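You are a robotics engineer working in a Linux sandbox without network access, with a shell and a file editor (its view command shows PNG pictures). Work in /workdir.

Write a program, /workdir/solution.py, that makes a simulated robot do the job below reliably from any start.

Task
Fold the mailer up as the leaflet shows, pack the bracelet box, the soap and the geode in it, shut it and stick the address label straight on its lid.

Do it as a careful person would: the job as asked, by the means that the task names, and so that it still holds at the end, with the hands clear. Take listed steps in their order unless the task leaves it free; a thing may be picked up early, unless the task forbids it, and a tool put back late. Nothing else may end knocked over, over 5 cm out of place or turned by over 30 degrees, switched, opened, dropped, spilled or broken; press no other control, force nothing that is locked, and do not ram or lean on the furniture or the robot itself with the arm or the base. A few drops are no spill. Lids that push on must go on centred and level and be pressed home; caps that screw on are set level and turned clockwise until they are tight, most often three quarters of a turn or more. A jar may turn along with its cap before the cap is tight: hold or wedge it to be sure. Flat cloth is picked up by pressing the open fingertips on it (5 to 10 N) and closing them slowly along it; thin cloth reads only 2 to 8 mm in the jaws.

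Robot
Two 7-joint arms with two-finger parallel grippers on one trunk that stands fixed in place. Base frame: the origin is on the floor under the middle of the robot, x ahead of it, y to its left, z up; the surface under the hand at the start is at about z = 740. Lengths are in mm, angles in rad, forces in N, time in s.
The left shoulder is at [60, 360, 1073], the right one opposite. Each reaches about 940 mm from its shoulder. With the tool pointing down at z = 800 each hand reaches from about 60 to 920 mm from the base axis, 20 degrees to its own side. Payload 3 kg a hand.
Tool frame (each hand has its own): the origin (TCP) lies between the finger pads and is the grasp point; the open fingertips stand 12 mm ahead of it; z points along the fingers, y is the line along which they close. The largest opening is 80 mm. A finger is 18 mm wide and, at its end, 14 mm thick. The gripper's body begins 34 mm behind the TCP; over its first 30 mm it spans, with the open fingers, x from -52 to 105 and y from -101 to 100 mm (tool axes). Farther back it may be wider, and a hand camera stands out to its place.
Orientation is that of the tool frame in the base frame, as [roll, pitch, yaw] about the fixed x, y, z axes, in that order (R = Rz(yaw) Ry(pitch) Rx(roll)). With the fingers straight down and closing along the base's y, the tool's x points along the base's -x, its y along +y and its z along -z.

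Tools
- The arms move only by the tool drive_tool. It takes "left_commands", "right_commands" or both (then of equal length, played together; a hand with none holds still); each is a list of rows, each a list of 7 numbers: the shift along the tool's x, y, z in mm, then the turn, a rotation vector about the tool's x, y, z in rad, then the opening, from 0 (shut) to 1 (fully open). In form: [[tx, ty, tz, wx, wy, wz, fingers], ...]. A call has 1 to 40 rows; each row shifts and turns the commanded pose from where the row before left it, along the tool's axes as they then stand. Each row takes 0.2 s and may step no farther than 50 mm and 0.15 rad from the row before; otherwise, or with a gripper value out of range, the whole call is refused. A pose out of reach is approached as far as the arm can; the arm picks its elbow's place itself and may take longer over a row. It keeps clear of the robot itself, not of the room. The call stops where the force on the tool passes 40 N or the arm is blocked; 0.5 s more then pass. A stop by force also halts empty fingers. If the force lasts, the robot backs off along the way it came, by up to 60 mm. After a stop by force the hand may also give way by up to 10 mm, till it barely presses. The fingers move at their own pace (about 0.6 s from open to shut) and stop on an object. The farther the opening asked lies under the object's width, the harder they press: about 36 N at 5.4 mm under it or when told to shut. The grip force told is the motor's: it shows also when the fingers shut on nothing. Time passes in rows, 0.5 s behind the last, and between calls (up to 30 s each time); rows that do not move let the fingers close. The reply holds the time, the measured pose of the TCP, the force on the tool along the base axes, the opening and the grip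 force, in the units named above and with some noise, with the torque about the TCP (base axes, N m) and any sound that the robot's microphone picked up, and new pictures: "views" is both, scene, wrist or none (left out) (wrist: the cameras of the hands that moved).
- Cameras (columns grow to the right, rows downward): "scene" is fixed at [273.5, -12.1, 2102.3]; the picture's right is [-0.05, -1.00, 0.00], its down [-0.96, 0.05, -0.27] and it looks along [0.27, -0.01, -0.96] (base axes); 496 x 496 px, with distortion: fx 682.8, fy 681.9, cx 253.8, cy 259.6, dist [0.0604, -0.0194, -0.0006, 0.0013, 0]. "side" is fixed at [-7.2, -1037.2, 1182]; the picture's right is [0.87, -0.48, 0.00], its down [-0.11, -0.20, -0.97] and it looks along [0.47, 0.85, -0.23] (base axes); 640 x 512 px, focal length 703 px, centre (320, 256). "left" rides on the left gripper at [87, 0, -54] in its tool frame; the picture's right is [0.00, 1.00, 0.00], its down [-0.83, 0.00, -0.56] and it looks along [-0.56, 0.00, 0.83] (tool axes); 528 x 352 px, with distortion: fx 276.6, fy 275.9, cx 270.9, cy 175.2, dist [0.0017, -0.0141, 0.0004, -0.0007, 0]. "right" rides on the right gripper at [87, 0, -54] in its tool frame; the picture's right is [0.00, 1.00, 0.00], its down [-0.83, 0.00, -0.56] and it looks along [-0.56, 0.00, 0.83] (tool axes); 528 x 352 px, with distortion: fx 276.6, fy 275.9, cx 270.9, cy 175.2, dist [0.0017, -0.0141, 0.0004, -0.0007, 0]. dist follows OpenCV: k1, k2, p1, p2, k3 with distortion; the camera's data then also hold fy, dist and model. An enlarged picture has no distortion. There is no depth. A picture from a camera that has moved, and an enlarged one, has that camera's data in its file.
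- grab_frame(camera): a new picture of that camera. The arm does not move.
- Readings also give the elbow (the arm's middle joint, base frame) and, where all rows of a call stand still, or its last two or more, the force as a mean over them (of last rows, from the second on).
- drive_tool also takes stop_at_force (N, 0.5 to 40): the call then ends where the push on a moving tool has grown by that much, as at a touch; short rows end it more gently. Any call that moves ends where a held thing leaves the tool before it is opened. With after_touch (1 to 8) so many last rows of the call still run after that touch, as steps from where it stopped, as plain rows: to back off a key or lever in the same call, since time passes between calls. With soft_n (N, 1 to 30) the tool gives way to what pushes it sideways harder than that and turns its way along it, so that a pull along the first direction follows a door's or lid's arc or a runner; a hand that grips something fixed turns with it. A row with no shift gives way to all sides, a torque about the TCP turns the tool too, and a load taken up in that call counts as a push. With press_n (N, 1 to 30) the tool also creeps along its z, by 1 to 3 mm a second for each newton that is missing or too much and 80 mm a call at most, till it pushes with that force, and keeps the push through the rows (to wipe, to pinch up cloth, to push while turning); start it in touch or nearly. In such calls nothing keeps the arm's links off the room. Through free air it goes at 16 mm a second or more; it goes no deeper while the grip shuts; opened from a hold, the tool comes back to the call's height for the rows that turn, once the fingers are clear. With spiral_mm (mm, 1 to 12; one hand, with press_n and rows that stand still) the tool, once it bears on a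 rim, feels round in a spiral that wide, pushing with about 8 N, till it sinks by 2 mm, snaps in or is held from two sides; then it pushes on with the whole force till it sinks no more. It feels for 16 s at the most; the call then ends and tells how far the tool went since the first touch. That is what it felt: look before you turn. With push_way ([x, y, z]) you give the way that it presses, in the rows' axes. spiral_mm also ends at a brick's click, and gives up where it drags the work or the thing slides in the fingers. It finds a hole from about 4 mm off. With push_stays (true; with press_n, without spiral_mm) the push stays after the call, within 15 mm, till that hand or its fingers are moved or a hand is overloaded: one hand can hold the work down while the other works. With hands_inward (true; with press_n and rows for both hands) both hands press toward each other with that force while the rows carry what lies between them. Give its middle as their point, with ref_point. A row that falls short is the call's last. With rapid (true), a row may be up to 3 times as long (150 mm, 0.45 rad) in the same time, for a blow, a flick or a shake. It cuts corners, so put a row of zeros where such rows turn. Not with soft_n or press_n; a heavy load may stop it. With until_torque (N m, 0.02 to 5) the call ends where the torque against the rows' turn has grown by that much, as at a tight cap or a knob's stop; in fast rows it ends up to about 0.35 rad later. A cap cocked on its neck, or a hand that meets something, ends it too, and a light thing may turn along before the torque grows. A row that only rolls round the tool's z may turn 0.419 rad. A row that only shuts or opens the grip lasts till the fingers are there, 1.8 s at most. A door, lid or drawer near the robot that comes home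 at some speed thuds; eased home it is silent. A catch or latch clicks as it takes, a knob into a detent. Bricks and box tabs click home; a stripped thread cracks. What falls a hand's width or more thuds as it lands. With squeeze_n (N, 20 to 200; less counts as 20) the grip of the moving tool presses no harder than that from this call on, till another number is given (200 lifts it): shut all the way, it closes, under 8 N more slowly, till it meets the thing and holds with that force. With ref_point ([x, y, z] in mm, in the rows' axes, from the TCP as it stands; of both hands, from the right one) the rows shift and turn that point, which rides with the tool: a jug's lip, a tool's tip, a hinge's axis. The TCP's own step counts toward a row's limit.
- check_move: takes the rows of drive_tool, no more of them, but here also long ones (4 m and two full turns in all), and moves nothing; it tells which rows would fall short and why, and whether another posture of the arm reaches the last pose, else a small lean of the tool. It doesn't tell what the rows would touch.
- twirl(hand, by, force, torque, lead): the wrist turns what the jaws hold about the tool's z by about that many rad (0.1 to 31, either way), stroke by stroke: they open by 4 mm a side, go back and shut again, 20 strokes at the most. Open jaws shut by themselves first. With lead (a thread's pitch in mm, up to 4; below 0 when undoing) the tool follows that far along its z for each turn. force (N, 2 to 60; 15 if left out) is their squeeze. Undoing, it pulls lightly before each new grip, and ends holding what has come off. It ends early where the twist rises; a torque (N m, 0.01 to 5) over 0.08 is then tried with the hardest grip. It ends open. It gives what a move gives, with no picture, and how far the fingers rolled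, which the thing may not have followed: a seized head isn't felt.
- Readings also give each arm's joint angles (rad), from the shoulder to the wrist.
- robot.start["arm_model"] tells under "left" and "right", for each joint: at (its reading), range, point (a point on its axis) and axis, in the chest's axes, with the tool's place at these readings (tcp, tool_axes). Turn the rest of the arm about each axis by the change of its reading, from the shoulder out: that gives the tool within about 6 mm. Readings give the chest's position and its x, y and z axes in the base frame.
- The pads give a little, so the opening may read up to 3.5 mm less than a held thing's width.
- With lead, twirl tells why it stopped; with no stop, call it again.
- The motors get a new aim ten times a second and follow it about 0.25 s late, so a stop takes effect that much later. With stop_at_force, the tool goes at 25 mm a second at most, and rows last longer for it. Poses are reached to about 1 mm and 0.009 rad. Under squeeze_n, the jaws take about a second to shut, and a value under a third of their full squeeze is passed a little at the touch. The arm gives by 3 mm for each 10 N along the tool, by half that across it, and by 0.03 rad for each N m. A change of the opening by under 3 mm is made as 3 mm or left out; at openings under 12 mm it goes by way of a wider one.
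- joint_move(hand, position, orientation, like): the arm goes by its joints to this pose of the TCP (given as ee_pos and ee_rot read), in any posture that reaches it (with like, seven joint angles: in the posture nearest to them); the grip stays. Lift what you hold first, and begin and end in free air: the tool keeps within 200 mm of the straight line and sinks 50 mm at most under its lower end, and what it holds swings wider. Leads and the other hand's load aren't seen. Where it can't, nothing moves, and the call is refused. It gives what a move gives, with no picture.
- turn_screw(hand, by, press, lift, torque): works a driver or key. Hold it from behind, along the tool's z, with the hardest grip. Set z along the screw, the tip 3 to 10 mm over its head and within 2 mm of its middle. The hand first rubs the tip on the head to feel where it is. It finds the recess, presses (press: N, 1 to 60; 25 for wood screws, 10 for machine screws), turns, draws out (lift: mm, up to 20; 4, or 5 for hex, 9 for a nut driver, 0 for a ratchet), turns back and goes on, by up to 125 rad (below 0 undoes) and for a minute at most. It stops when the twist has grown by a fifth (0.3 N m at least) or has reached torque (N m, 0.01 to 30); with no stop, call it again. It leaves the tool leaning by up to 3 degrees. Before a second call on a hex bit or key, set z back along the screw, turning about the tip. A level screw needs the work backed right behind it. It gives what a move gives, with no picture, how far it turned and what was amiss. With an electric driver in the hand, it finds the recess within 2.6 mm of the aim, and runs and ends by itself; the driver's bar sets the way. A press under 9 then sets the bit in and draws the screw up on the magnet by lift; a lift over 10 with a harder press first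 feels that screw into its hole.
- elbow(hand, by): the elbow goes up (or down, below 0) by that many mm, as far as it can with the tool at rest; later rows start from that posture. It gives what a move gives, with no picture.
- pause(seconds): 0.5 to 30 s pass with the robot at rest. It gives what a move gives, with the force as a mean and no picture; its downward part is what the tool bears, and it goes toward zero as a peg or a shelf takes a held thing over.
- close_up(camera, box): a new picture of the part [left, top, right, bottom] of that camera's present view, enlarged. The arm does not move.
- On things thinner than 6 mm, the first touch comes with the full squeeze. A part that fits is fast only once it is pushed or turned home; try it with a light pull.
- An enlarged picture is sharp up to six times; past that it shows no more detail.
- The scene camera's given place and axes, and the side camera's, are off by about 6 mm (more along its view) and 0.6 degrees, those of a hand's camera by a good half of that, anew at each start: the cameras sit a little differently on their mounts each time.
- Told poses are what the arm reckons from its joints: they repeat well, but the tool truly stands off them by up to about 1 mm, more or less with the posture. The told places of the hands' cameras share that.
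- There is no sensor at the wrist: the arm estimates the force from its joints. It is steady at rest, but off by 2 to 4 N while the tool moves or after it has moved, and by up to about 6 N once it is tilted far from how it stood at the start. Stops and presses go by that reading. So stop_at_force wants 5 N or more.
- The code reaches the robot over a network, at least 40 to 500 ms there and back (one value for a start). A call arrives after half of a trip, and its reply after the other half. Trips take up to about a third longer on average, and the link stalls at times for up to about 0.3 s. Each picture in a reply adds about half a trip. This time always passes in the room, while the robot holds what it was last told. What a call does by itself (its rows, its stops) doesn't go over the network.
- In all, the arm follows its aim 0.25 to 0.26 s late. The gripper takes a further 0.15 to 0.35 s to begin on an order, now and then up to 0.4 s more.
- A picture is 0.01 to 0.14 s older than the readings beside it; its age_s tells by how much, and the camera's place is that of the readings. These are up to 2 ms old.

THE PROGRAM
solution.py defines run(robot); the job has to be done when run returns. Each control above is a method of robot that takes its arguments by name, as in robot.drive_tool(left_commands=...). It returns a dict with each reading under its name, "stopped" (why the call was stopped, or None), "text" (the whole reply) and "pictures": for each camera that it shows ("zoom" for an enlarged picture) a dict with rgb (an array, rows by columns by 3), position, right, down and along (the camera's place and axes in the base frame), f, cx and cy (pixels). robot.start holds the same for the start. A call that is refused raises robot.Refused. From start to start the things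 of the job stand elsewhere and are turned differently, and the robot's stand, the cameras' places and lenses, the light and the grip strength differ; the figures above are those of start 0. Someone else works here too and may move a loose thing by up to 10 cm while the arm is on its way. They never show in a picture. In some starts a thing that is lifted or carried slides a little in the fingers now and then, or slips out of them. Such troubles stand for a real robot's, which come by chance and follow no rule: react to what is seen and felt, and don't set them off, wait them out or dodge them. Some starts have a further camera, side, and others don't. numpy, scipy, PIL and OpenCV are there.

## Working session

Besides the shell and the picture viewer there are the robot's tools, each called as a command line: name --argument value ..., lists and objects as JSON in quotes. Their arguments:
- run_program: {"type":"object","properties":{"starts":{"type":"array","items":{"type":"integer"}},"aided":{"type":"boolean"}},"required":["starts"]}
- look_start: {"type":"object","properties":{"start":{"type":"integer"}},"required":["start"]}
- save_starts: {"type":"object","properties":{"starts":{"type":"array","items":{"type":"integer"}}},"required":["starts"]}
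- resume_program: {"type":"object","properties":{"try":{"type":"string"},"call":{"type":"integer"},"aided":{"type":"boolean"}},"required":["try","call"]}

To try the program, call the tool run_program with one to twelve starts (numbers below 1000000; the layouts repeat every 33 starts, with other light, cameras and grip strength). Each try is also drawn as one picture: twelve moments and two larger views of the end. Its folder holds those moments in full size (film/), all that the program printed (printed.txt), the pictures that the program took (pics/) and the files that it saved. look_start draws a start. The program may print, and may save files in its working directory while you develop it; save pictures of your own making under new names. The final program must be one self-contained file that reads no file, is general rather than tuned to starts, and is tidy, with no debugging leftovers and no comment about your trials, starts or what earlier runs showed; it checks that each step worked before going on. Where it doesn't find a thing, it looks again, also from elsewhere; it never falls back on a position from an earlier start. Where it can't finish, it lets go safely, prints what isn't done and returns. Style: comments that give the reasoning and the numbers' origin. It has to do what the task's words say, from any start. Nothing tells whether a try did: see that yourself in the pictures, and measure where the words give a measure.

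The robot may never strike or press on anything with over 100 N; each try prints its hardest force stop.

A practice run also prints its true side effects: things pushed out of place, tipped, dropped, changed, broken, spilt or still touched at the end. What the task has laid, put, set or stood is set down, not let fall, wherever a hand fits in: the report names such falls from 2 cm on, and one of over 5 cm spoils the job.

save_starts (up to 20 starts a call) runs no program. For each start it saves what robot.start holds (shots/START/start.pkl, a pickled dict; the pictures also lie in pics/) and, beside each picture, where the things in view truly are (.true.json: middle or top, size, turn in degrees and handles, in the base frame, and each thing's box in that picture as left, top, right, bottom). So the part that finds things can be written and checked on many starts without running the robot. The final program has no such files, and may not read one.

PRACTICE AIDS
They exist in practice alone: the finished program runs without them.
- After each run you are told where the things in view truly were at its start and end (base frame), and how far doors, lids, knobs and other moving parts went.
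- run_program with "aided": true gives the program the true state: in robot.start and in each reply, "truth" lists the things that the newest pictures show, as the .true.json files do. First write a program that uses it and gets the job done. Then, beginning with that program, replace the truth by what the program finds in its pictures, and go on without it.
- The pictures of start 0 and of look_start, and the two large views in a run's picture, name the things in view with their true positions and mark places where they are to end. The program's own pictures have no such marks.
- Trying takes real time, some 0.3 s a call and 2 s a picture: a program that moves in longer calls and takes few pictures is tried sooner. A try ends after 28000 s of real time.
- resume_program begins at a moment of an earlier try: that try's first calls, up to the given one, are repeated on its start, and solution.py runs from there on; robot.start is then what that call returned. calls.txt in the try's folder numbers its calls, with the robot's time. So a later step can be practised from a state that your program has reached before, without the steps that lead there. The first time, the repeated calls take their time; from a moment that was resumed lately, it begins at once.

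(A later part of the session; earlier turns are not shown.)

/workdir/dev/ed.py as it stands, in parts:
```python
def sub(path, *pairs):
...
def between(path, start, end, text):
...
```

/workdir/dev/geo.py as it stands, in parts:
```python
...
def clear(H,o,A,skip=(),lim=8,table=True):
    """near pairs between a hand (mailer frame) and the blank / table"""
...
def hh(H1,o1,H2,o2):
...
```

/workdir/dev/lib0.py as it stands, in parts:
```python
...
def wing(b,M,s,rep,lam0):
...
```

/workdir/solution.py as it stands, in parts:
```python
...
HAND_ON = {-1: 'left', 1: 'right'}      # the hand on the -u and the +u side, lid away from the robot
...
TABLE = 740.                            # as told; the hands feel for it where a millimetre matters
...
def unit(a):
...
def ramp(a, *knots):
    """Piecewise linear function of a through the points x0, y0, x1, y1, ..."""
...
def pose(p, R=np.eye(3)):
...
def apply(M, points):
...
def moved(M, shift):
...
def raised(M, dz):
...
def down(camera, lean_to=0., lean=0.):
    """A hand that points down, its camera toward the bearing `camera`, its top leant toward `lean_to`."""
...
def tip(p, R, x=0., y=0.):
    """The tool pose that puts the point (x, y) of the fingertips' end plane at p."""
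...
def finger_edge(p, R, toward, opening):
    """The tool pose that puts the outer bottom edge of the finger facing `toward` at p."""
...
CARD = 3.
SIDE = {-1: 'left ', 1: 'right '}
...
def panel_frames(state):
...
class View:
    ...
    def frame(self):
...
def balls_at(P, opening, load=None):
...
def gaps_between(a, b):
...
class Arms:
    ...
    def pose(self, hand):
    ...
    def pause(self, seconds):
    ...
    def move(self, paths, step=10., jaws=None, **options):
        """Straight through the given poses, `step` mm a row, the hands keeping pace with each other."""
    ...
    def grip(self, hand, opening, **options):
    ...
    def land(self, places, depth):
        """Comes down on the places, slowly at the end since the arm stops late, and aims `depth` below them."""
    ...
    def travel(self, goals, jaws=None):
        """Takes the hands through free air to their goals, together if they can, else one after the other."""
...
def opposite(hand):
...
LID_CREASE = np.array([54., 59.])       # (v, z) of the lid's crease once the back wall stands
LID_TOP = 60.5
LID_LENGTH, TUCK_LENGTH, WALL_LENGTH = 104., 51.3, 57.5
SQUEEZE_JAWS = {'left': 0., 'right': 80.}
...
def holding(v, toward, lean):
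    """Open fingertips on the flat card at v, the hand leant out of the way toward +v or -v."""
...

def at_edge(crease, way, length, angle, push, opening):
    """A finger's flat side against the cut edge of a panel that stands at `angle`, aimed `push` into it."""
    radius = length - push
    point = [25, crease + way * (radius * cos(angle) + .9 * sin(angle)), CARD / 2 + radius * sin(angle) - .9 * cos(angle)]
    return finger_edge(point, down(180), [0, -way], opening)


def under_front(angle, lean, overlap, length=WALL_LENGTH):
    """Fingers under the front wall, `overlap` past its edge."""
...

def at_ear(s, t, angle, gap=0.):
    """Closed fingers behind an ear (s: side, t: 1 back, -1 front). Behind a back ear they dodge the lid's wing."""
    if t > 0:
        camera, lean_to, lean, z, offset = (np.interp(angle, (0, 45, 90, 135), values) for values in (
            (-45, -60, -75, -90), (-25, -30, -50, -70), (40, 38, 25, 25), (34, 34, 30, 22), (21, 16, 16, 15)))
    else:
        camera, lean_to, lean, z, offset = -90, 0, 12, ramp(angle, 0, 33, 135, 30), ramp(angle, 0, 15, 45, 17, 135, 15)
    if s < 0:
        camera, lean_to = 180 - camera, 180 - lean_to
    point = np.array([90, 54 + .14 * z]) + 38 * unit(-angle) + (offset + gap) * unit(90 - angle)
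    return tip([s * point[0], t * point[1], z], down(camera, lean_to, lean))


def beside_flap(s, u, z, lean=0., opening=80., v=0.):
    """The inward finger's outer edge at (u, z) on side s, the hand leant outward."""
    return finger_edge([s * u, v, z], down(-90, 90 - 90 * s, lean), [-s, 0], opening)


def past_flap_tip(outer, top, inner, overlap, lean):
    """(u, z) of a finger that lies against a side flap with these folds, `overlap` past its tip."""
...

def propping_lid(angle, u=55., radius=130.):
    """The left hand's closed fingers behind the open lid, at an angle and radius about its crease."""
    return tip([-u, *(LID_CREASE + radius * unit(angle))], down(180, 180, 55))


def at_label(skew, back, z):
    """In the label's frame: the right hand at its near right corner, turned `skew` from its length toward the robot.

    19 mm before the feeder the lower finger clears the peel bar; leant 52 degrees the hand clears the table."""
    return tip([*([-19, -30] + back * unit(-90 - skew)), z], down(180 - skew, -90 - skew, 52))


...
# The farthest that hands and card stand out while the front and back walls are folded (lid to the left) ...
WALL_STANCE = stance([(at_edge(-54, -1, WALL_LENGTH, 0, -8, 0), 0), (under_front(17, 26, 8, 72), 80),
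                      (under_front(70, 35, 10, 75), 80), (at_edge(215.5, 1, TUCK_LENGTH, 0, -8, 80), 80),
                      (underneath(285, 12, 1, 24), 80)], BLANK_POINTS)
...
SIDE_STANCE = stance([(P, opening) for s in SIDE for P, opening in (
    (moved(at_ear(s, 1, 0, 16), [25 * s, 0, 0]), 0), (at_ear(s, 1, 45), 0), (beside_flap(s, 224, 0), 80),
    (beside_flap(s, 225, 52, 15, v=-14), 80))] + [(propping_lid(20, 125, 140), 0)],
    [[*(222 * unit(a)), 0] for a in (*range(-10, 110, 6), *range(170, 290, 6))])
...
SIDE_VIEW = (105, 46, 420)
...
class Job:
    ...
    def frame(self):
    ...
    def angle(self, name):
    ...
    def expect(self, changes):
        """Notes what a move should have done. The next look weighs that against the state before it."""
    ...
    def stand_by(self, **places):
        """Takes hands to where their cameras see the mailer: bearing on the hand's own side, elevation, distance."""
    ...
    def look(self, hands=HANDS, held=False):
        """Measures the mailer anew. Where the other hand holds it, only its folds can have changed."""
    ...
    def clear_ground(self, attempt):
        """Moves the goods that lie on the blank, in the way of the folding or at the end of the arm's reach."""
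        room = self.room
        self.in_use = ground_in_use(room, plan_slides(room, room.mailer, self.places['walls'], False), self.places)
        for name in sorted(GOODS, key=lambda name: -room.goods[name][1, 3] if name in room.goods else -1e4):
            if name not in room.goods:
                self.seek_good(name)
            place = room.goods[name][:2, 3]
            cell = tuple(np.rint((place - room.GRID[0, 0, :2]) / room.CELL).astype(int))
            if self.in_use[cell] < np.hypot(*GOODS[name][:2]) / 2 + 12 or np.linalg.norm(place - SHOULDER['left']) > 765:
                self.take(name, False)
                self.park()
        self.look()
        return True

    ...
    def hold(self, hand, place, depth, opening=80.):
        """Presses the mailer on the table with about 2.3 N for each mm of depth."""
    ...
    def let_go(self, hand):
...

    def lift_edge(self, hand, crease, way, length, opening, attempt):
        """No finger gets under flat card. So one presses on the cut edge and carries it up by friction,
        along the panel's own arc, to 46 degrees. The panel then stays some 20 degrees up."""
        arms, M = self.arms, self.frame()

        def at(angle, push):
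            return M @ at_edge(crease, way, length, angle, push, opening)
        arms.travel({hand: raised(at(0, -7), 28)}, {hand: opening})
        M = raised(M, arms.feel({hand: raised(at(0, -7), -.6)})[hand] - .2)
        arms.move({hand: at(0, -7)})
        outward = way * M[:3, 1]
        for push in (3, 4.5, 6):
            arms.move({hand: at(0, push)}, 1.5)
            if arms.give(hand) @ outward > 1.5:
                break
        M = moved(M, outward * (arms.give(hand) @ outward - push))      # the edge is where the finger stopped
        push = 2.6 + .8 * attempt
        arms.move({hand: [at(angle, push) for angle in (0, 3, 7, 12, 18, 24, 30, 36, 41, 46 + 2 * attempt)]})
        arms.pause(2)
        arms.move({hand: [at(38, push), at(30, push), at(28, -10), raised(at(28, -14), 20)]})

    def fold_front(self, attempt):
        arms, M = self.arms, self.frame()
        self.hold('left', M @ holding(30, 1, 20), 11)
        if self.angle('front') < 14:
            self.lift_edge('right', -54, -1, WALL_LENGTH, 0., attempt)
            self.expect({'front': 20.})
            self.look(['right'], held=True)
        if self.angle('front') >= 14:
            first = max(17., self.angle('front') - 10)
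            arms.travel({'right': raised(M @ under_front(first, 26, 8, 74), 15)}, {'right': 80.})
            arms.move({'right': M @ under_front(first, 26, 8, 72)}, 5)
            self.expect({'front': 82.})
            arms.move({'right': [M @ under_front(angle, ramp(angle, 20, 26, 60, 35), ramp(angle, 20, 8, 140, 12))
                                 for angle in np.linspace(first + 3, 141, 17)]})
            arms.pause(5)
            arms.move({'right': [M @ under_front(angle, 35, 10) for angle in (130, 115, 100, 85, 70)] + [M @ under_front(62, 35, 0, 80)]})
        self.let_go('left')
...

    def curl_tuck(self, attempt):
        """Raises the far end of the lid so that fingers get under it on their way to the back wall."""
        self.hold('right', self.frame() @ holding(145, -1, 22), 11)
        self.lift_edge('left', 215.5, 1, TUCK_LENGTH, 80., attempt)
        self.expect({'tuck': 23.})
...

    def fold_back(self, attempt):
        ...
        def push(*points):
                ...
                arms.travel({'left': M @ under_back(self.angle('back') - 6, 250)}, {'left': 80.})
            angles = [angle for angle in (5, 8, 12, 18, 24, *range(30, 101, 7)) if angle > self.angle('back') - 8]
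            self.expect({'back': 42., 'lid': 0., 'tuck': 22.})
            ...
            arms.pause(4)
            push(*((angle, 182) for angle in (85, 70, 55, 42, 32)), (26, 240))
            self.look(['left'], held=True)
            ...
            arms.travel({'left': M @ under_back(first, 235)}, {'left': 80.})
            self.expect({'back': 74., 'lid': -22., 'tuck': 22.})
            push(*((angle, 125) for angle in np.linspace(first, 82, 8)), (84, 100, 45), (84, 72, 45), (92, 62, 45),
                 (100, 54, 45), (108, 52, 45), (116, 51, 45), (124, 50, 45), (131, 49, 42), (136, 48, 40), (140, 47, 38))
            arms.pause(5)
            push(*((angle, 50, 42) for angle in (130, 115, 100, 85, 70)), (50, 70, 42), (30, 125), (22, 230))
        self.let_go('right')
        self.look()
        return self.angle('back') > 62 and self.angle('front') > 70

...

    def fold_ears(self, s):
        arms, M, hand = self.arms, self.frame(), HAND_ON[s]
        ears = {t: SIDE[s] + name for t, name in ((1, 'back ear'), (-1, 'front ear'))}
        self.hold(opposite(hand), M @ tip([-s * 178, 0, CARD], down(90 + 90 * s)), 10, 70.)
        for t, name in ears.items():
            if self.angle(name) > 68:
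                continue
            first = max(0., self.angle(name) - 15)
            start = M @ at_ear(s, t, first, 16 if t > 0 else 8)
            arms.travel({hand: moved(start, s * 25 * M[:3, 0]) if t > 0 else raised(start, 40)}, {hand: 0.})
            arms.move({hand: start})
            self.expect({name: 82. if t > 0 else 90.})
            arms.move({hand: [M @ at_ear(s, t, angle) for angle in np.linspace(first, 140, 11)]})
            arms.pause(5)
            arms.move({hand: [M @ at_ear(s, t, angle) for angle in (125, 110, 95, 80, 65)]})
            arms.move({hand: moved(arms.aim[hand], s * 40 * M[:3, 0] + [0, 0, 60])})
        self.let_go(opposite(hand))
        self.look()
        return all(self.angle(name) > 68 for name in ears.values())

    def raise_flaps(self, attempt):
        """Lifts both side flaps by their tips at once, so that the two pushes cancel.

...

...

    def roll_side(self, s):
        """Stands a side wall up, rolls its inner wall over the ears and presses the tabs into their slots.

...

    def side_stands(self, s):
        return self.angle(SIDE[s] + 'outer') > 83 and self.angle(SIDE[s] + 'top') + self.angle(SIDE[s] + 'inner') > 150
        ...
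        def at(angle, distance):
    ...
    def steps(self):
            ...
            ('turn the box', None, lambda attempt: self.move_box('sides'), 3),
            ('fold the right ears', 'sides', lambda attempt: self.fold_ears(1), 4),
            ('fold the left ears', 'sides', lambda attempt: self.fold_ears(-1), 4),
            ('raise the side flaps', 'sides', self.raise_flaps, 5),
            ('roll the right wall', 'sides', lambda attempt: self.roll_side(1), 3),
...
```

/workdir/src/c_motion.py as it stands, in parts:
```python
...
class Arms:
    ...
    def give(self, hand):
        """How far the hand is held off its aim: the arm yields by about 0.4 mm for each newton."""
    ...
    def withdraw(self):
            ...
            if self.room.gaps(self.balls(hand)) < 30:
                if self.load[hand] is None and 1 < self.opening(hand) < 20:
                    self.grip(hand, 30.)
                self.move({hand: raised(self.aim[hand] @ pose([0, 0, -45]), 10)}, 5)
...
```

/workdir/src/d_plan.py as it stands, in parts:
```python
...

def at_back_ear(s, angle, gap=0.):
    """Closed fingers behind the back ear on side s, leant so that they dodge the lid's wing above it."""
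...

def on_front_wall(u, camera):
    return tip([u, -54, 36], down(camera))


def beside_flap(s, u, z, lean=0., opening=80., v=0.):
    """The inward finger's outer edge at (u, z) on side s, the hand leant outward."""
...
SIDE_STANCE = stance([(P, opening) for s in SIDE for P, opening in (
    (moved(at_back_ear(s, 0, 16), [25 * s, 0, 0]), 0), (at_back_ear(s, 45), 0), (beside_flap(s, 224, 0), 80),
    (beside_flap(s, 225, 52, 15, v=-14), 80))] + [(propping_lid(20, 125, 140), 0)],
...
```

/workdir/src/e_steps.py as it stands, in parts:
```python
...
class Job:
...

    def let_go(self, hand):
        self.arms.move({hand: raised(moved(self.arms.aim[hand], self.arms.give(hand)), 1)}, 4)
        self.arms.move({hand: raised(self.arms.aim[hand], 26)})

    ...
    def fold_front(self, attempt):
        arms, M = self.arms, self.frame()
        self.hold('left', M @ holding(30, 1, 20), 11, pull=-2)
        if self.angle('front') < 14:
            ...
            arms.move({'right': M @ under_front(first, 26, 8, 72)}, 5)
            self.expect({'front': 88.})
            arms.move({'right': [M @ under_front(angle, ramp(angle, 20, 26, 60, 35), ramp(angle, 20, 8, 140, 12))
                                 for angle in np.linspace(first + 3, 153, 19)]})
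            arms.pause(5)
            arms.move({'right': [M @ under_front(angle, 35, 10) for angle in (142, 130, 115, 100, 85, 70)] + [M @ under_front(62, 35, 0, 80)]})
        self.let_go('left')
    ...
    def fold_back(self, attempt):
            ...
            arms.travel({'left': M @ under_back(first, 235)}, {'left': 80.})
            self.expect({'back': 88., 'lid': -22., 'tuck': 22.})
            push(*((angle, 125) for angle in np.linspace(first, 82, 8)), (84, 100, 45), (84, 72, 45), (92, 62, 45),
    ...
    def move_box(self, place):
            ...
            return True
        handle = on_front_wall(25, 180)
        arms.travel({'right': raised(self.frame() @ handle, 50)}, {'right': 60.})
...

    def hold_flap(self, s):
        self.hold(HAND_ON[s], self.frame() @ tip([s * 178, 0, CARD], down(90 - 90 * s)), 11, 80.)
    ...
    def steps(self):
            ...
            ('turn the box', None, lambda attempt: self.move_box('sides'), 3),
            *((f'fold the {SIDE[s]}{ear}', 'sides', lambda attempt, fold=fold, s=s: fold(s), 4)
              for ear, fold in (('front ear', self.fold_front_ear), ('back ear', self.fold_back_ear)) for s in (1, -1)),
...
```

```bash
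cd /workdir && cat > /tmp/ed1.py <<'EOF'
exec(open('/workdir/dev/ed.py').read())
between('d','def at_back_ear(','def on_front_wall(','''def at_ear(s, t, angle, gap=0.):
    """Closed fingers behind an ear (s: side, t: 1 back, -1 front). Behind a back ear they dodge the lid's wing."""
    if t > 0:
        camera, lean_to, lean, z, offset = (np.interp(angle, (0, 45, 90, 135), values) for values in (
            (-45, -60, -75, -90), (-25, -30, -50, -70), (40, 38, 25, 25), (34, 34, 30, 22), (21, 16, 16, 15)))
    else:
        camera, lean_to, lean, z, offset = -90, 0, 12, ramp(angle, 0, 33, 135, 30), ramp(angle, 0, 15, 45, 17, 135, 15)
    if s < 0:
        camera, lean_to = 180 - camera, 180 - lean_to
    point = np.array([90, 54 + .14 * z]) + 38 * unit(-angle) + (offset + gap) * unit(90 - angle)
    return tip([s * point[0], t * point[1], z], down(camera, lean_to, lean))


def on_side(s, u, v, z):
    """Fingertips that press down on side s, the hand turned and leant to leave room for the other one."""
    return tip([s * u, v, z], down(90 - 90 * s, 90 - 90 * s, 8))


''')
between('d','def propping_lid(','def at_label(','')
sub('d',("(at_edge(-54, -1, WALL_LENGTH, 0, -8, 0), 0)","(at_edge(-54, -1, WALL_LENGTH, 0, -8), 80)"),
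 ("(at_edge(215.5, 1, TUCK_LENGTH, 0, -8, 80), 80)","(at_edge(215.5, 1, TUCK_LENGTH, 0, -8), 80)"),
 ("def at_edge(crease, way, length, angle, push, opening):\n    \"\"\"A finger's flat side against","def at_edge(crease, way, length, angle, push):\n    \"\"\"The flat outer side of an open finger against"),
 ("return finger_edge(point, down(180), [0, -way], opening)","return finger_edge(point, down(180), [0, -way], 80)"),
 ("(moved(at_back_ear(s, 0, 16), [25 * s, 0, 0]), 0), (at_back_ear(s, 45), 0)","(moved(at_ear(s, 1, 0, 16), [25 * s, 0, 0]), 0), (at_ear(s, 1, 45), 0)"),
 (" + [(propping_lid(20, 125, 140), 0)],",","),
 ("def on_front_wall(u, camera):\n    return tip([u, -54, 36], down(camera))\n\n\n",""))
sub('e',("def lift_edge(self, hand, crease, way, length, opening, attempt):","def lift_edge(self, hand, crease, way, length, attempt):"),
 ("at_edge(crease, way, length, angle, push, opening)","at_edge(crease, way, length, angle, push)"),
 ("arms.travel({hand: raised(at(0, -7), 28)}, {hand: opening})","arms.travel({hand: raised(at(0, -7), 28)}, {hand: 80.})"),
 ("self.hold('left', M @ holding(30, 1, 20), 11, pull=-2)","self.hold('left', M @ holding(14, 1, 23), 11, pull=-2)"),
 ("self.lift_edge('right', -54, -1, WALL_LENGTH, 0., attempt)","self.lift_edge('right', -54, -1, WALL_LENGTH, attempt)"),
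 ("self.expect({'front': 88.})","self.expect({'front': 81.})"),
 ("ramp(angle, 20, 26, 60, 35), ramp(angle, 20, 8, 140, 12))","ramp(angle, 20, 26, 60, 35, 130, 40), ramp(angle, 20, 8, 140, 12))"),
 ("np.linspace(first + 3, 153, 19)","np.linspace(first + 3, 140, 17)"),
 ("for angle in (142, 130, 115, 100, 85, 70)]","for angle in (130, 115, 100, 85, 70)]"),
 ("holding(145, -1, 22)","holding(155, -1, 22)"),
 ("self.lift_edge('left', 215.5, 1, TUCK_LENGTH, 80., attempt)","self.lift_edge('left', 215.5, 1, TUCK_LENGTH, attempt)"),
 ("*range(30, 101, 7))","*range(32, 89, 7))"),
 ("for angle in (85, 70, 55, 42, 32))","for angle in (78, 66, 54, 42, 32))"),
 ("handle = on_front_wall(25, 180)","handle = tip([25, -54, 36], down(180))"))
between('e',"            self.expect({'back': 88., 'lid': -22., 'tuck': 22.})","        self.look()\n        return self.angle('back') > 62","""            self.expect({'back': 74., 'lid': -22., 'tuck': 22.})
            push(*((angle, 125) for angle in np.linspace(first, 82, 8)), (84, 100, 45), (84, 72, 45), (92, 62, 45),
                 (100, 54, 45), (108, 52, 45), (116, 51, 45), (124, 50, 45), (131, 49, 42), (136, 48, 40))
            arms.pause(5)
            push(*((angle, 48, 42) for angle in (128, 115, 100, 85, 70)), (50, 70, 42), (30, 125), (22, 230))
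        self.let_go('right')
""")
between('e',"    def hold_flap(","    def raise_flaps(",'''    def fold_ears(self, s):
        """One hand holds the far side flap down, the other sweeps the two ears in."""
        arms, M, hand = self.arms, self.frame(), HAND_ON[s]
        ears = {t: SIDE[s] + name for t, name in EARS.items()}
        self.hold(opposite(hand), M @ tip([-s * 178, 0, CARD], down(90 + 90 * s)), 11)
        for t, name in ears.items():
            if self.angle(name) > 72:
                continue
            first = max(0., self.angle(name) - 15)
            start = M @ at_ear(s, t, first, 16 if t > 0 else 8)
            arms.travel({hand: moved(start, s * 25 * M[:3, 0]) if t > 0 else raised(start, 40)}, {hand: 0.})
            arms.move({hand: start})
            self.expect({name: 82. if t > 0 else 88.})
            arms.move({hand: [M @ at_ear(s, t, angle) for angle in np.linspace(first, 140, 11)]})
            arms.pause(5)
            arms.move({hand: [M @ at_ear(s, t, angle) for angle in (125, 110, 95, 80, 65)]})
            arms.move({hand: moved(arms.aim[hand], s * 40 * M[:3, 0] + [0, 0, 60])})
        self.let_go(opposite(hand))
        self.look()
        return all(self.angle(name) > 72 for name in ears.values())

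''')
between('e',"    def roll_side(","    def side_stands(",'''    def draw_ears(self, s):
        """Presses a fingertip on the top corner of each ear on one side and draws the two together.

        That stands front and back wall square, which they don't by themselves, and holds the box."""
        arms, M, hand = self.arms, self.frame(), HAND_ON[s]
        frames = panel_frames({**self.room.mailer, 'x': 0., 'y': 0., 'yaw': 0.})
        back, front = (apply(frames[SIDE[s] + name], [s * EAR_CORNER[0], t * EAR_CORNER[1], CARD / 2]) for t, name in EARS.items())
        u, v, z = (back + front) / 2 - [0, 0, TABLE]
        start = np.array([v, z, np.clip(back[1] - front[1] - 14, 44, 80)])
        square = np.array([0, 55, 44])                  # the corners of square walls lie 55 high and 59 apart
        self.hold(hand, M @ on_side(s, abs(u), v, z), 5, start[2])
        pressed = arms.aim[hand][:3, 3] - (M @ on_side(s, abs(u), v, z))[:3, 3]
        for share in (.25, .5, .75, 1):
            v, z, opening = start + share * (square - start)
            arms.move({hand: moved(M @ on_side(s, abs(u), v, z), (1 + share) * pressed)}, 1.5, {hand: opening})
        self.expect({'front': 86., 'back': 86.})

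    def roll_side(self, s):
        """Stands a side wall up, rolls its inner wall over the ears and presses the tabs into their slots."""
        arms, M, hand, v = self.arms, self.frame(), HAND_ON[s], -8
        names = [SIDE[s] + name for name in ('outer', 'top', 'inner')]
        folds = [self.angle(name) for name in names]

        def flap(*folds, lean=20):
            return M @ beside_flap(s, *past_flap_tip(*folds, lean), lean, v=v)

        def astride(u, z):
            return M @ tip([s * u, v, z], down(-90))
        self.stand_by(**{hand: SIDE_VIEW})
        if self.side_stands(-s):
            self.hold(opposite(hand), M @ on_side(-s, 89, -28, WALL_TOP), 10, 0.)
        else:
            self.draw_ears(-s)          # the wall's top only passes the ears of square walls
        if sum(folds[1:]) < 70:
            entry = flap(folds[0] - 6, *folds[1:], 18, lean=15)
            arms.travel({hand: moved(entry, s * 30 * M[:3, 0])})
            arms.move({hand: entry})
            arms.move({hand: [flap(*point) for point in (
                (35, 10, 4, 18), (45, 13, 5, 18), (53, 16, 6, 18), (60, 18, 6, 18), (68, 20, 7, 17), (75, 22, 7, 17), (83, 24, 8, 16),
                (90, 26, 8, 16), (91, 33, 10, 15), (91, 42, 13, 15), (91, 47, 15, 14), (91, 53, 20, 14)) if point[0] > folds[0]]}, 12)
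        else:                           # it was rolled before and has sprung open
            over = M @ beside_flap(s, 48, 70, 24, v=v)
            arms.travel({hand: over @ pose([0, 0, -60])})
            arms.move({hand: over}, 6)
        self.expect(dict(zip(names, (90., 90., 90.))))
        self.before = {**self.room.mailer, **dict(zip(names, (52., 46., 58.)))}
        # As the jaws narrow, the outer finger comes in beside the wall and the inner one folds the flap down.
        for opening in (60., 48., 38.):
            arms.move({hand: M @ beside_flap(s, 48, 70, 24, opening, v)}, 5, {hand: opening})
        arms.move({hand: [M @ beside_flap(s, u, z, lean, 38, v) for u, z, lean in ((45, 55, 12), (44, 40, 0), (44, 18, 0))]}, 4)
        home = False
        for squeeze in (40, 70, 100):
            # The hand rises as it squeezes: its friction then lifts the tabs over the base instead of wedging them.
            for u, z, opening in ((83, 20, 26.), (87, 22, 17.), (89.5, 25, 0.)):
                arms.move({hand: astride(u, z)}, 1, {hand: opening}, squeeze_n=squeeze)
            arms.pause(.5)
            if arms.opening(hand) < 11:     # outer wall, ear and inner wall are 10 mm together
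                arms.grip(hand, 13.5)
                palm = astride(89.5, WALL_TOP - PALM)
                arms.land({hand: palm}, 11)
                home = arms.pose(hand)[2, 3] - palm[2, 3] < 1.5
            arms.move({hand: astride(83, 18)}, 3, {hand: 26.})
            if home:
                break
        arms.grip(hand, 80.)                # wide, or a wall that springs open would be lifted along
        arms.move({hand: astride(89.5, 95)})
        self.let_go(opposite(hand))
        self.look()
        return home and self.side_stands(s)

''')
between('e',"            *((f'fold the {SIDE[s]}{ear}'","            ('raise the side flaps'","""            ('fold the right ears', 'sides', lambda attempt: self.fold_ears(1), 4),
            ('fold the left ears', 'sides', lambda attempt: self.fold_ears(-1), 4),
""")
sub('d',("LID_TOP = 60.5\n","LID_TOP, WALL_TOP = 60.5, 61.\nEARS = {1: 'back ear', -1: 'front ear'}\nEAR_CORNER = (114.3, 107.7)             # on the flat blank; the highest point of an ear whose wall leans out\nPALM = 46.5                             # from the fingertips\n"))
EOF
python3 /tmp/ed1.py && python3 dev/build.py final && cat > /tmp/t.py <<'EOF'
exec(open('/workdir/solution.py').read())
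import importlib.util
sp=importlib.util.spec_from_file_location('geo','/workdir/dev/geo.py'); geo=importlib.util.module_from_spec(sp); sp.loader.exec_module(geo)
H=holding(14,1,23)
print('front lift',[geo.hh(H,80,at_edge(-54,-1,57.5,a,5),80) for a in (0,46,54)])
print('front push',[geo.hh(H,80,under_front(a,ramp(a,20,26,60,35,130,40),12),80) for a in (100,120,140)], geo.clear(H,80,{'F':141},skip=('tip+1','tip-1')), geo.clear(under_front(140,40,12),80,{'F':141}))
print('tuck',[geo.hh(holding(155,-1,22),80,at_edge(215.5,1,51.3,a,5),80) for a in (0,46,54)])
A=dict(F=91,B=91,L=-44,tuck=20,lbe=88,lfe=90,rbe=88,rfe=90,lo=32,lt=6)
H=on_side(-1,90,0,55)
print('ears',geo.clear(H,44,A))
print(geo.clear(on_side(-1,90,2,60),80,{**A,'F':72,'B':67,'L':-20}))
for P,o in ((beside_flap(1,48,70,24,38,-8),38),(beside_flap(1,45,55,12,38,-8),38),(beside_flap(1,44,40,0,38,-8),38),(beside_flap(1,44,18,0,38,-8),38),(tip([89.5,-8,95],down(-90)),80)):
    print(geo.hh(H,44,P,o), round(gaps_between(balls_at(H,44),balls_at(P,o))), geo.clear(P,o,{**A,'L':-20,'ro':90,'rt':90,'ri':90},skip=('ro','rt','ri')))
print(geo.clear(on_side(1,89,-28,61),0,{**A,'L':-20,'ro':90,'rt':90,'ri':90}))
EOF
python3 /tmp/t.py
```

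```text
front lift [(44, 'box', 'body2'), (33, 'box', 'body'), (27, 'box', 'body')]
front push [(50, 'box', 'box'), (36, 'box', 'box'), (22, 'box', 'box')] [] [(1, 'tip+1', 'F'), (1, 'tip-1', 'F')]
tuck [(29, 'box', 'body2'), (20, 'box', 'body'), (15, 'box', 'body')]
ears [(-3, 'body', 'L'), (-3, 'body', 'lw'), (-2, 'tip+1', 'lbe'), (-2, 'tip-1', 'lfe')]
[(-2, 'tip+1', 'lbe'), (-2, 'tip-1', 'lfe')]
(57, 'box', 'body') 56 [(4, 'tip-1', 'rfe')]
(42, 'box', 'body') 37 [(4, 'tip-1', 'rfe'), (5, 'tip-1', 'rbe')]
(24, 'box', 'body2') 20 [(4, 'tip-1', 'rbe'), (4, 'tip-1', 'rfe')]
(24, 'box', 'body2') 24 [(4, 'tip-1', 'rbe'), (4, 'tip-1', 'rfe')]
(42, 'box', 'body') 36 []
[(-1, 'body', 'rw'), (-1, 'tip+1', 'ro'), (-1, 'tip+1', 'rt'), (-1, 'tip-1', 'ro'), (-1, 'tip-1', 'rt'), (0, 'body', 'L'), (0, 'tip+1', 'ri'), (0, 'tip-1', 'ri'), (3, 'tip+1', 'rfe'), (5, 'body2', 'rw'), (5, 'tip-1', 'rfe'), (6, 'body2', 'L')]
```

```bash
cd /workdir && sed -i 's/holding(14, 1, 23)/holding(10, 1, 23)/' src/e_steps.py
python3 dev/build.py run=070/3 step=10 last=12 tries=1 trace=roll_side
```

```text
resume 070_start3 285
```

resume_program --try "070_start3" --call 285 --aided true

```text
start 3: the program ran to its end; ended at 545 s after 45 calls; force stops 1, the hardest at 40 N; side effects: none; picture: runs/078_start3/film.png
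truly, at the start (base frame, mm): mailer middle [609.0, -110.0, 742.0], turned 108.0 degrees; bracelet box middle [742.0, 90.0, 749.0], turned -124.0 degrees; mailer inside top [606.0, -111.0, 743.0], turned 108.0 degrees; soap middle [738.0, 262.0, 749.0], turned 123.0 degrees; geode middle [556.0, 249.0, 749.0], turned 148.0 degrees; address label middle [691.0, -420.0, 815.0], turned -53.0 degrees; mailer left lid wing middle [483.0, -258.0, 742.0], turned to -0.0 degrees (shut 90.0, open 0.0); mailer left back ear middle [566.0, -243.0, 742.0], turned to -0.0 degrees (shut 90.0, open 0.0); mailer lid middle [453.0, -160.0, 742.0], turned to -0.0 degrees (shut 90.0, open 0.0); mailer tuck flap middle [378.0, -183.0, 741.0], turned to 0.0 degrees (shut 90.0, open 0.0); mailer back wall middle [530.0, -135.0, 742.0], turned to -0.0 degrees (shut 90.0, open 0.0); mailer right inner wall middle [553.0, 68.0, 742.0], turned to -0.0 degrees (shut 90.0, open 0.0); mailer left outer wall middle [646.0, -227.0, 742.0], turned to -0.0 degrees (shut 90.0, open 0.0); mailer left wall top middle [656.0, -258.0, 742.0], turned to -0.0 degrees (shut 90.0, open 0.0); mailer left inner wall middle [666.0, -288.0, 742.0], turned to -0.0 degrees (shut 90.0, open 0.0); mailer right wall top middle [563.0, 37.0, 742.0], turned to -0.0 degrees (shut 90.0, open 0.0)
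truly, at the end (base frame, mm): mailer middle [506.0, 38.0, 741.0], turned -87.0 degrees; bracelet box middle [802.0, 381.0, 749.0], turned -90.0 degrees; mailer inside top [510.0, 39.0, 743.0], turned -87.0 degrees; soap middle [738.0, 262.0, 749.0], turned 123.0 degrees; geode middle [635.0, 317.0, 749.0], turned -11.0 degrees; address label middle [691.0, -420.0, 815.0], turned -53.0 degrees; mailer right inner wall middle [512.0, -67.0, 811.0], turned to 32.5 degrees (shut 90.0, open 0.0); mailer right lid wing middle [618.0, -59.0, 837.0], turned to 0.1 degrees (shut 90.0, open 0.0); mailer left lid wing middle [606.0, 147.0, 836.0], turned to -1.5 degrees (shut 90.0, open 0.0); mailer right wall top middle [513.0, -90.0, 790.0], turned to 57.2 degrees (shut 90.0, open 0.0); mailer left inner wall middle [496.0, 211.0, 790.0], turned to 1.2 degrees (shut 90.0, open 0.0); mailer tuck flap middle [657.0, 47.0, 899.0], turned to 16.1 degrees (shut 90.0, open 0.0); mailer left wall top middle [497.0, 185.0, 771.0], turned to 6.6 degrees (shut 90.0, open 0.0); mailer right front ear middle [476.0, -54.0, 773.0], turned to 87.6 degrees (shut 90.0, open 0.0); mailer right back ear middle [551.0, -53.0, 775.0], turned to 80.8 degrees (shut 90.0, open 0.0); mailer right outer wall middle [512.0, -73.0, 764.0], turned to 51.5 degrees (shut 90.0, open 0.0)
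truly, parts that move: mailer left lid wing turns from 90 (shut) to 0 (open) degrees: -0 at the start, -4.9 to 0.2 on the way, -1.5 at the end; mailer left back ear turns from 90 (shut) to 0 (open) degrees: -0 at the start, -0 to 82.8 on the way, 82 at the end; mailer lid turns from 90 (shut) to 0 (open) degrees: -0 at the start, -42.6 to -0 on the way, -42.6 at the end; mailer tuck flap turns from 90 (shut) to 0 (open) degrees: 0 at the start, 0 to 16.1 on the way, 16.1 at the end; mailer back wall turns from 90 (shut) to 0 (open) degrees: -0 at the start, -0 to 89.6 on the way, 86 at the end; mailer right inner wall turns from 90 (shut) to 0 (open) degrees: -0 at the start, -0 to 59.2 on the way, 32.5 at the end; mailer left outer wall turns from 90 (shut) to 0 (open) degrees: -0 at the start, -0 to 31.3 on the way, 28.5 at the end; mailer left wall top turns from 90 (shut) to 0 (open) degrees: -0 at the start, -0 to 6.8 on the way, 6.6 at the end
roll the right wall: stopped in row 1 (left hand): the force on the tool passed its limit at 40 N (the readings are from after the stop); the commanded pose is now the measured one
FAILED at 10 roll the right wall
330 calls, 545 s, real 60 s
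```

```bash
cd /workdir && W=260 dev/lg.sh 078/3 10 | sed -E 's/roll_side:[0-9]+>//; s/ lo=[0-9]+//; s/ lt=[0-9]+//; s/ li=[0-9]+//; s/ T=[0-9]+//' | cut -c1-170 | head -50
```

```text
==== 10 roll the right wall (from call 287, 502 s, real 0 s)
290 true x=529 y=34 yaw=-88 lbe=82 rbe=80 rfe=87 rt=6 ri=1
292 1645>1623>1439 travel 10 |l [528 124 840.2] F[0 0 2]
293 true x=529 y=34 yaw=-88 F=75 B=70 L=-22 lbe=82 lfe=85
294 1645>1623>1440 land 3 |l [530 125 816.1] F[0 -2 1]
295 true x=529 y=34 yaw=-88 F=75 B=70 L=-22 lbe=82 lfe=85 rfe=87
296 1645>1623>1440 land 7 |l [530 125 812.5] F[0 -2 13] o79.7
297 true x=529 y=34 yaw=-88 F=76 B=70 L=-22 lbe=82 lfe=85 rfe=87
298 1645>1627 move 2 |l [529 125 811.5] F[0 -1 16] o70.2
299 true x=529 y=34 yaw=-88 F=79 B=76 L=-23 lbe=82 lfe=85
300 1645>1627 move 2 |l [528 125 810.4] F[1 -2 19] o61.4
301 true x=529 y=34 yaw=-88 F=83 B=80 L=-26 lbe=82 lfe=86 lw=-3
302 1645>1627 move 2 |l [528 125 808.8] F[0 -2 21] o52.9
303 true x=529 y=34 yaw=-88 F=87 B=85 L=-34 lbe=83 lfe=86 lw=-5
304 1645>1627 move 2 |l [528 125 806.9] F[3 -2 21] o44.1
305 true x=529 y=34 yaw=-88 F=92 B=90 L=-42 lbe=83 lfe=86 lw=-5
307 1648 travel 20 |r [527 -246 780.1] F[2 1 1] o79.7
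308 true x=529 y=34 yaw=-88 F=92 B=90 L=-43 lbe=83 lfe=86 lw=-5 ri=1
309 1649 move 4 |r [528 -215 779.9] F[2 0 0] o79.7
310 true x=529 y=34 yaw=-88 F=92 B=90 lbe=83 lfe=86 lw=-5 rt=6 ri=1
311 1650 move 21 |r [524 -69.7 809.6] F[2 -1 4] o79.4
312 true x=528 y=34 yaw=-88 lbe=83 lfe=86 rbe=90 rfe=90 ro=90 rt=63 ri=11
313 1661 move 3 |r [524 -60.4 804.1] F[2 2 3] o60.6
314 true x=528 y=34 yaw=-89 lbe=83 lfe=86 rbe=89 rfe=89 ro=86 rt=78 ri=10
315 1661 move 2 |r [523 -55.2 805.9] F[5 1 1] o47.8
316 true x=528 y=34 yaw=-89 lbe=83 lfe=86 rbe=89 rfe=89 ro=86 rt=81 ri=9
317 1661 move 2 |r [523 -50.2 807.7] F[3 -1 2] o38.5
318 true x=528 y=34 yaw=-89 lbe=83 lfe=86 rbe=89 rfe=89 ro=88 rt=80 ri=9
319 1662 move 12 |r [523 -44.5 770.5] F[2 2 2] o38.0
320 true x=528 y=34 yaw=-88 lbe=83 lfe=86 rbe=90 rfe=90 ro=90 rt=99 ri=48
321 1667 move 7 |r [523 -45. 769.6] F[3 -2 0] o27.0 STOP stopped in row 1 (left hand): the force on the tool passed its limit at 40 N (the readings
322 true x=529 y=36 yaw=-89 lbe=83 lfe=89 rbe=90 rfe=90 ro=90 rt=99 ri=58
 TROUBLE stopped in row 1 (left hand): the force on the tool passed its limit at 40 N (the readings are from after the stop); the commanded pose is now the measured one
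323 1909 withdraw pause |l [527 125 809.3] F[-1 0 6] o43.9 |r [523 -44.9 769.6] F[3 -2 0] o27.0
324 1909 withdraw 11 |l [526 132 861.5] F[0 -3 0] o43.9
325 1909 withdraw 11 |r [523 -44.7 824.7] F[2 2 -2] o26.7
 LOOK x=506 y=38 yaw=-87 F=81 B=72 L=-23 lbe=86 lfe=94(+2.9) li=-9(-10.0) rbe=90(+9.0) rfe=88 ro=52 rt=45(-11.8) ri=62(+29.4) [1.6s 0.99]
```

```bash
cd /workdir && cat > /tmp/ed1.py <<'EOF'
exec(open('/workdir/dev/ed.py').read())
sub('e',("""        home = False
        for squeeze in (40, 70, 100):
            # The hand rises as it squeezes: its friction then lifts the tabs over the base instead of wedging them.
            for u, z, opening in ((83, 20, 26.), (87, 22, 17.), (89.5, 25, 0.)):
                arms.move({hand: astride(u, z)}, 1, {hand: opening}, squeeze_n=squeeze)
""","""        self.ease(opposite(hand), -1.5)         # the jaws centre the box, which would jolt a hand that pressed on it
        home = False
        for squeeze in (40, 70, 100):
            # The hand rises as it squeezes: its friction then lifts the tabs over the base instead of wedging them.
            for u, z, opening in ((84, 18, 26.), (88, 20.5, 17.), (89.5, 23, 0.)):
                arms.move({hand: [astride(u, z + rise) for rise in (0, .8, 1.6, 2.4)]}, 8, {hand: opening}, squeeze_n=squeeze)
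"""),
("arms.move({hand: astride(83, 18)}, 3, {hand: 26.})","arms.move({hand: astride(89.5, 18)}, 3, {hand: 30.})"),
("""    def let_go(self, hand):
        self.arms.move({hand: raised(moved(self.arms.aim[hand], self.arms.give(hand)), 1)}, 4)
""","""    def ease(self, hand, dz):
        \"\"\"Aims a hand that presses at where it stands, `dz` higher.\"\"\"
        self.arms.move({hand: raised(moved(self.arms.aim[hand], self.arms.give(hand)), dz)}, 4)

    def let_go(self, hand):
        self.ease(hand, 1)
"""))
sub('c',("""1 < self.opening(hand) < 20:
                    self.grip(hand, 30.)""","""1 < self.opening(hand) < 40:
                    self.grip(hand, self.opening(hand) + 40)"""))
EOF
python3 /tmp/ed1.py && python3 dev/build.py run=070/3 step=10 last=12 tries=2 trace=roll_side
cat > dev/sq.sh <<'EOF'
#!/bin/bash
# sq.sh RUN/START STEP: compact trace: each call with the truth entries that changed
W=400 dev/lg.sh $1 $2 | python3 -c "
import sys,re
last={}
for l in sys.stdin:
    l=l.rstrip()
    m=re.match(r'\d+ true (.*)',l)
    if m:
        d=dict(x.split('=') for x in m.group(1).split() if '=' in x)
        print(' =>',*[k+'='+v for k,v in d.items() if abs(float(v)-float(last.get(k,0)))>(.5 if k in('x','y') else 1.5) and not last.update({k:v})],end='')
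    else:
        l=re.sub(r'; the commanded.*|stopped in row|the force on the tool passed its limit|\(the readings.*','',l)
        print('\n'+l[:${W:-150}],end='')
print()"
EOF
chmod +x dev/sq.sh
```

```text
resume 070_start3 285
```

resume_program --try "070_start3" --call 285 --aided true

```text
start 3: the program ran to its end; ended at 690 s after 191 calls; force stops 0; side effects: none; picture: runs/079_start3/film.png
truly, at the start (base frame, mm): mailer middle [609.0, -110.0, 742.0], turned 108.0 degrees; bracelet box middle [742.0, 90.0, 749.0], turned -124.0 degrees; mailer inside top [606.0, -111.0, 743.0], turned 108.0 degrees; soap middle [738.0, 262.0, 749.0], turned 123.0 degrees; geode middle [556.0, 249.0, 749.0], turned 148.0 degrees; address label middle [691.0, -420.0, 815.0], turned -53.0 degrees; mailer left lid wing middle [483.0, -258.0, 742.0], turned to -0.0 degrees (shut 90.0, open 0.0); mailer left back ear middle [566.0, -243.0, 742.0], turned to -0.0 degrees (shut 90.0, open 0.0); mailer lid middle [453.0, -160.0, 742.0], turned to -0.0 degrees (shut 90.0, open 0.0); mailer tuck flap middle [378.0, -183.0, 741.0], turned to 0.0 degrees (shut 90.0, open 0.0); mailer back wall middle [530.0, -135.0, 742.0], turned to -0.0 degrees (shut 90.0, open 0.0); mailer right inner wall middle [553.0, 68.0, 742.0], turned to -0.0 degrees (shut 90.0, open 0.0); mailer left outer wall middle [646.0, -227.0, 742.0], turned to -0.0 degrees (shut 90.0, open 0.0); mailer left wall top middle [656.0, -258.0, 742.0], turned to -0.0 degrees (shut 90.0, open 0.0); mailer left inner wall middle [666.0, -288.0, 742.0], turned to -0.0 degrees (shut 90.0, open 0.0); mailer right wall top middle [563.0, 37.0, 742.0], turned to -0.0 degrees (shut 90.0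, open 0.0)
truly, at the end (base frame, mm): mailer middle [534.0, 35.0, 741.0], turned -90.0 degrees; bracelet box middle [802.0, 381.0, 749.0], turned -90.0 degrees; mailer inside top [538.0, 35.0, 743.0], turned -90.0 degrees; soap middle [738.0, 262.0, 749.0], turned 123.0 degrees; geode middle [635.0, 317.0, 749.0], turned -11.0 degrees; address label middle [691.0, -420.0, 815.0], turned -53.0 degrees; mailer left lid wing middle [611.0, 138.0, 847.0], turned to -1.4 degrees (shut 90.0, open 0.0); mailer right lid wing middle [611.0, -68.0, 848.0], turned to 0.1 degrees (shut 90.0, open 0.0); mailer tuck flap middle [636.0, 35.0, 920.0], turned to 16.2 degrees (shut 90.0, open 0.0); mailer left wall top middle [533.0, 125.0, 799.0], turned to 92.7 degrees (shut 90.0, open 0.0); mailer right wall top middle [534.0, -55.0, 800.0], turned to 88.8 degrees (shut 90.0, open 0.0); mailer lid middle [610.0, 35.0, 847.0], turned to -24.1 degrees (shut 90.0, open 0.0); mailer left outer wall middle [533.0, 128.0, 771.0], turned to 89.5 degrees (shut 90.0, open 0.0); mailer right outer wall middle [534.0, -59.0, 771.0], turned to 89.5 degrees (shut 90.0, open 0.0); mailer left front ear middle [503.0, 125.0, 769.0], turned to 89.5 degrees (shut 90.0, open 0.0); mailer right front ear middle [504.0, -55.0, 769.0], turned to 89.5 degrees (shut 90.0, open 0.0)
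truly, parts that move: mailer left lid wing turns from 90 (shut) to 0 (open) degrees: -0 at the start, -4.6 to 0.2 on the way, -1.4 at the end; mailer left back ear turns from 90 (shut) to 0 (open) degrees: -0 at the start, -0 to 90 on the way, 89.5 at the end; mailer lid turns from 90 (shut) to 0 (open) degrees: -0 at the start, -42.5 to -0 on the way, -24.1 at the end; mailer tuck flap turns from 90 (shut) to 0 (open) degrees: 0 at the start, 0 to 16.2 on the way, 16.2 at the end; mailer back wall turns from 90 (shut) to 0 (open) degrees: -0 at the start, -0 to 89.4 on the way, 89.3 at the end; mailer right inner wall turns from 90 (shut) to 0 (open) degrees: -0 at the start, -0 to 109 on the way, 90.5 at the end; mailer left outer wall turns from 90 (shut) to 0 (open) degrees: -0 at the start, -0 to 90.4 on the way, 89.5 at the end; mailer left wall top turns from 90 (shut) to 0 (open) degrees: -0 at the start, -0 to 98.2 on the way, 92.7 at the end
476 calls, 690 s, real 249 s
```

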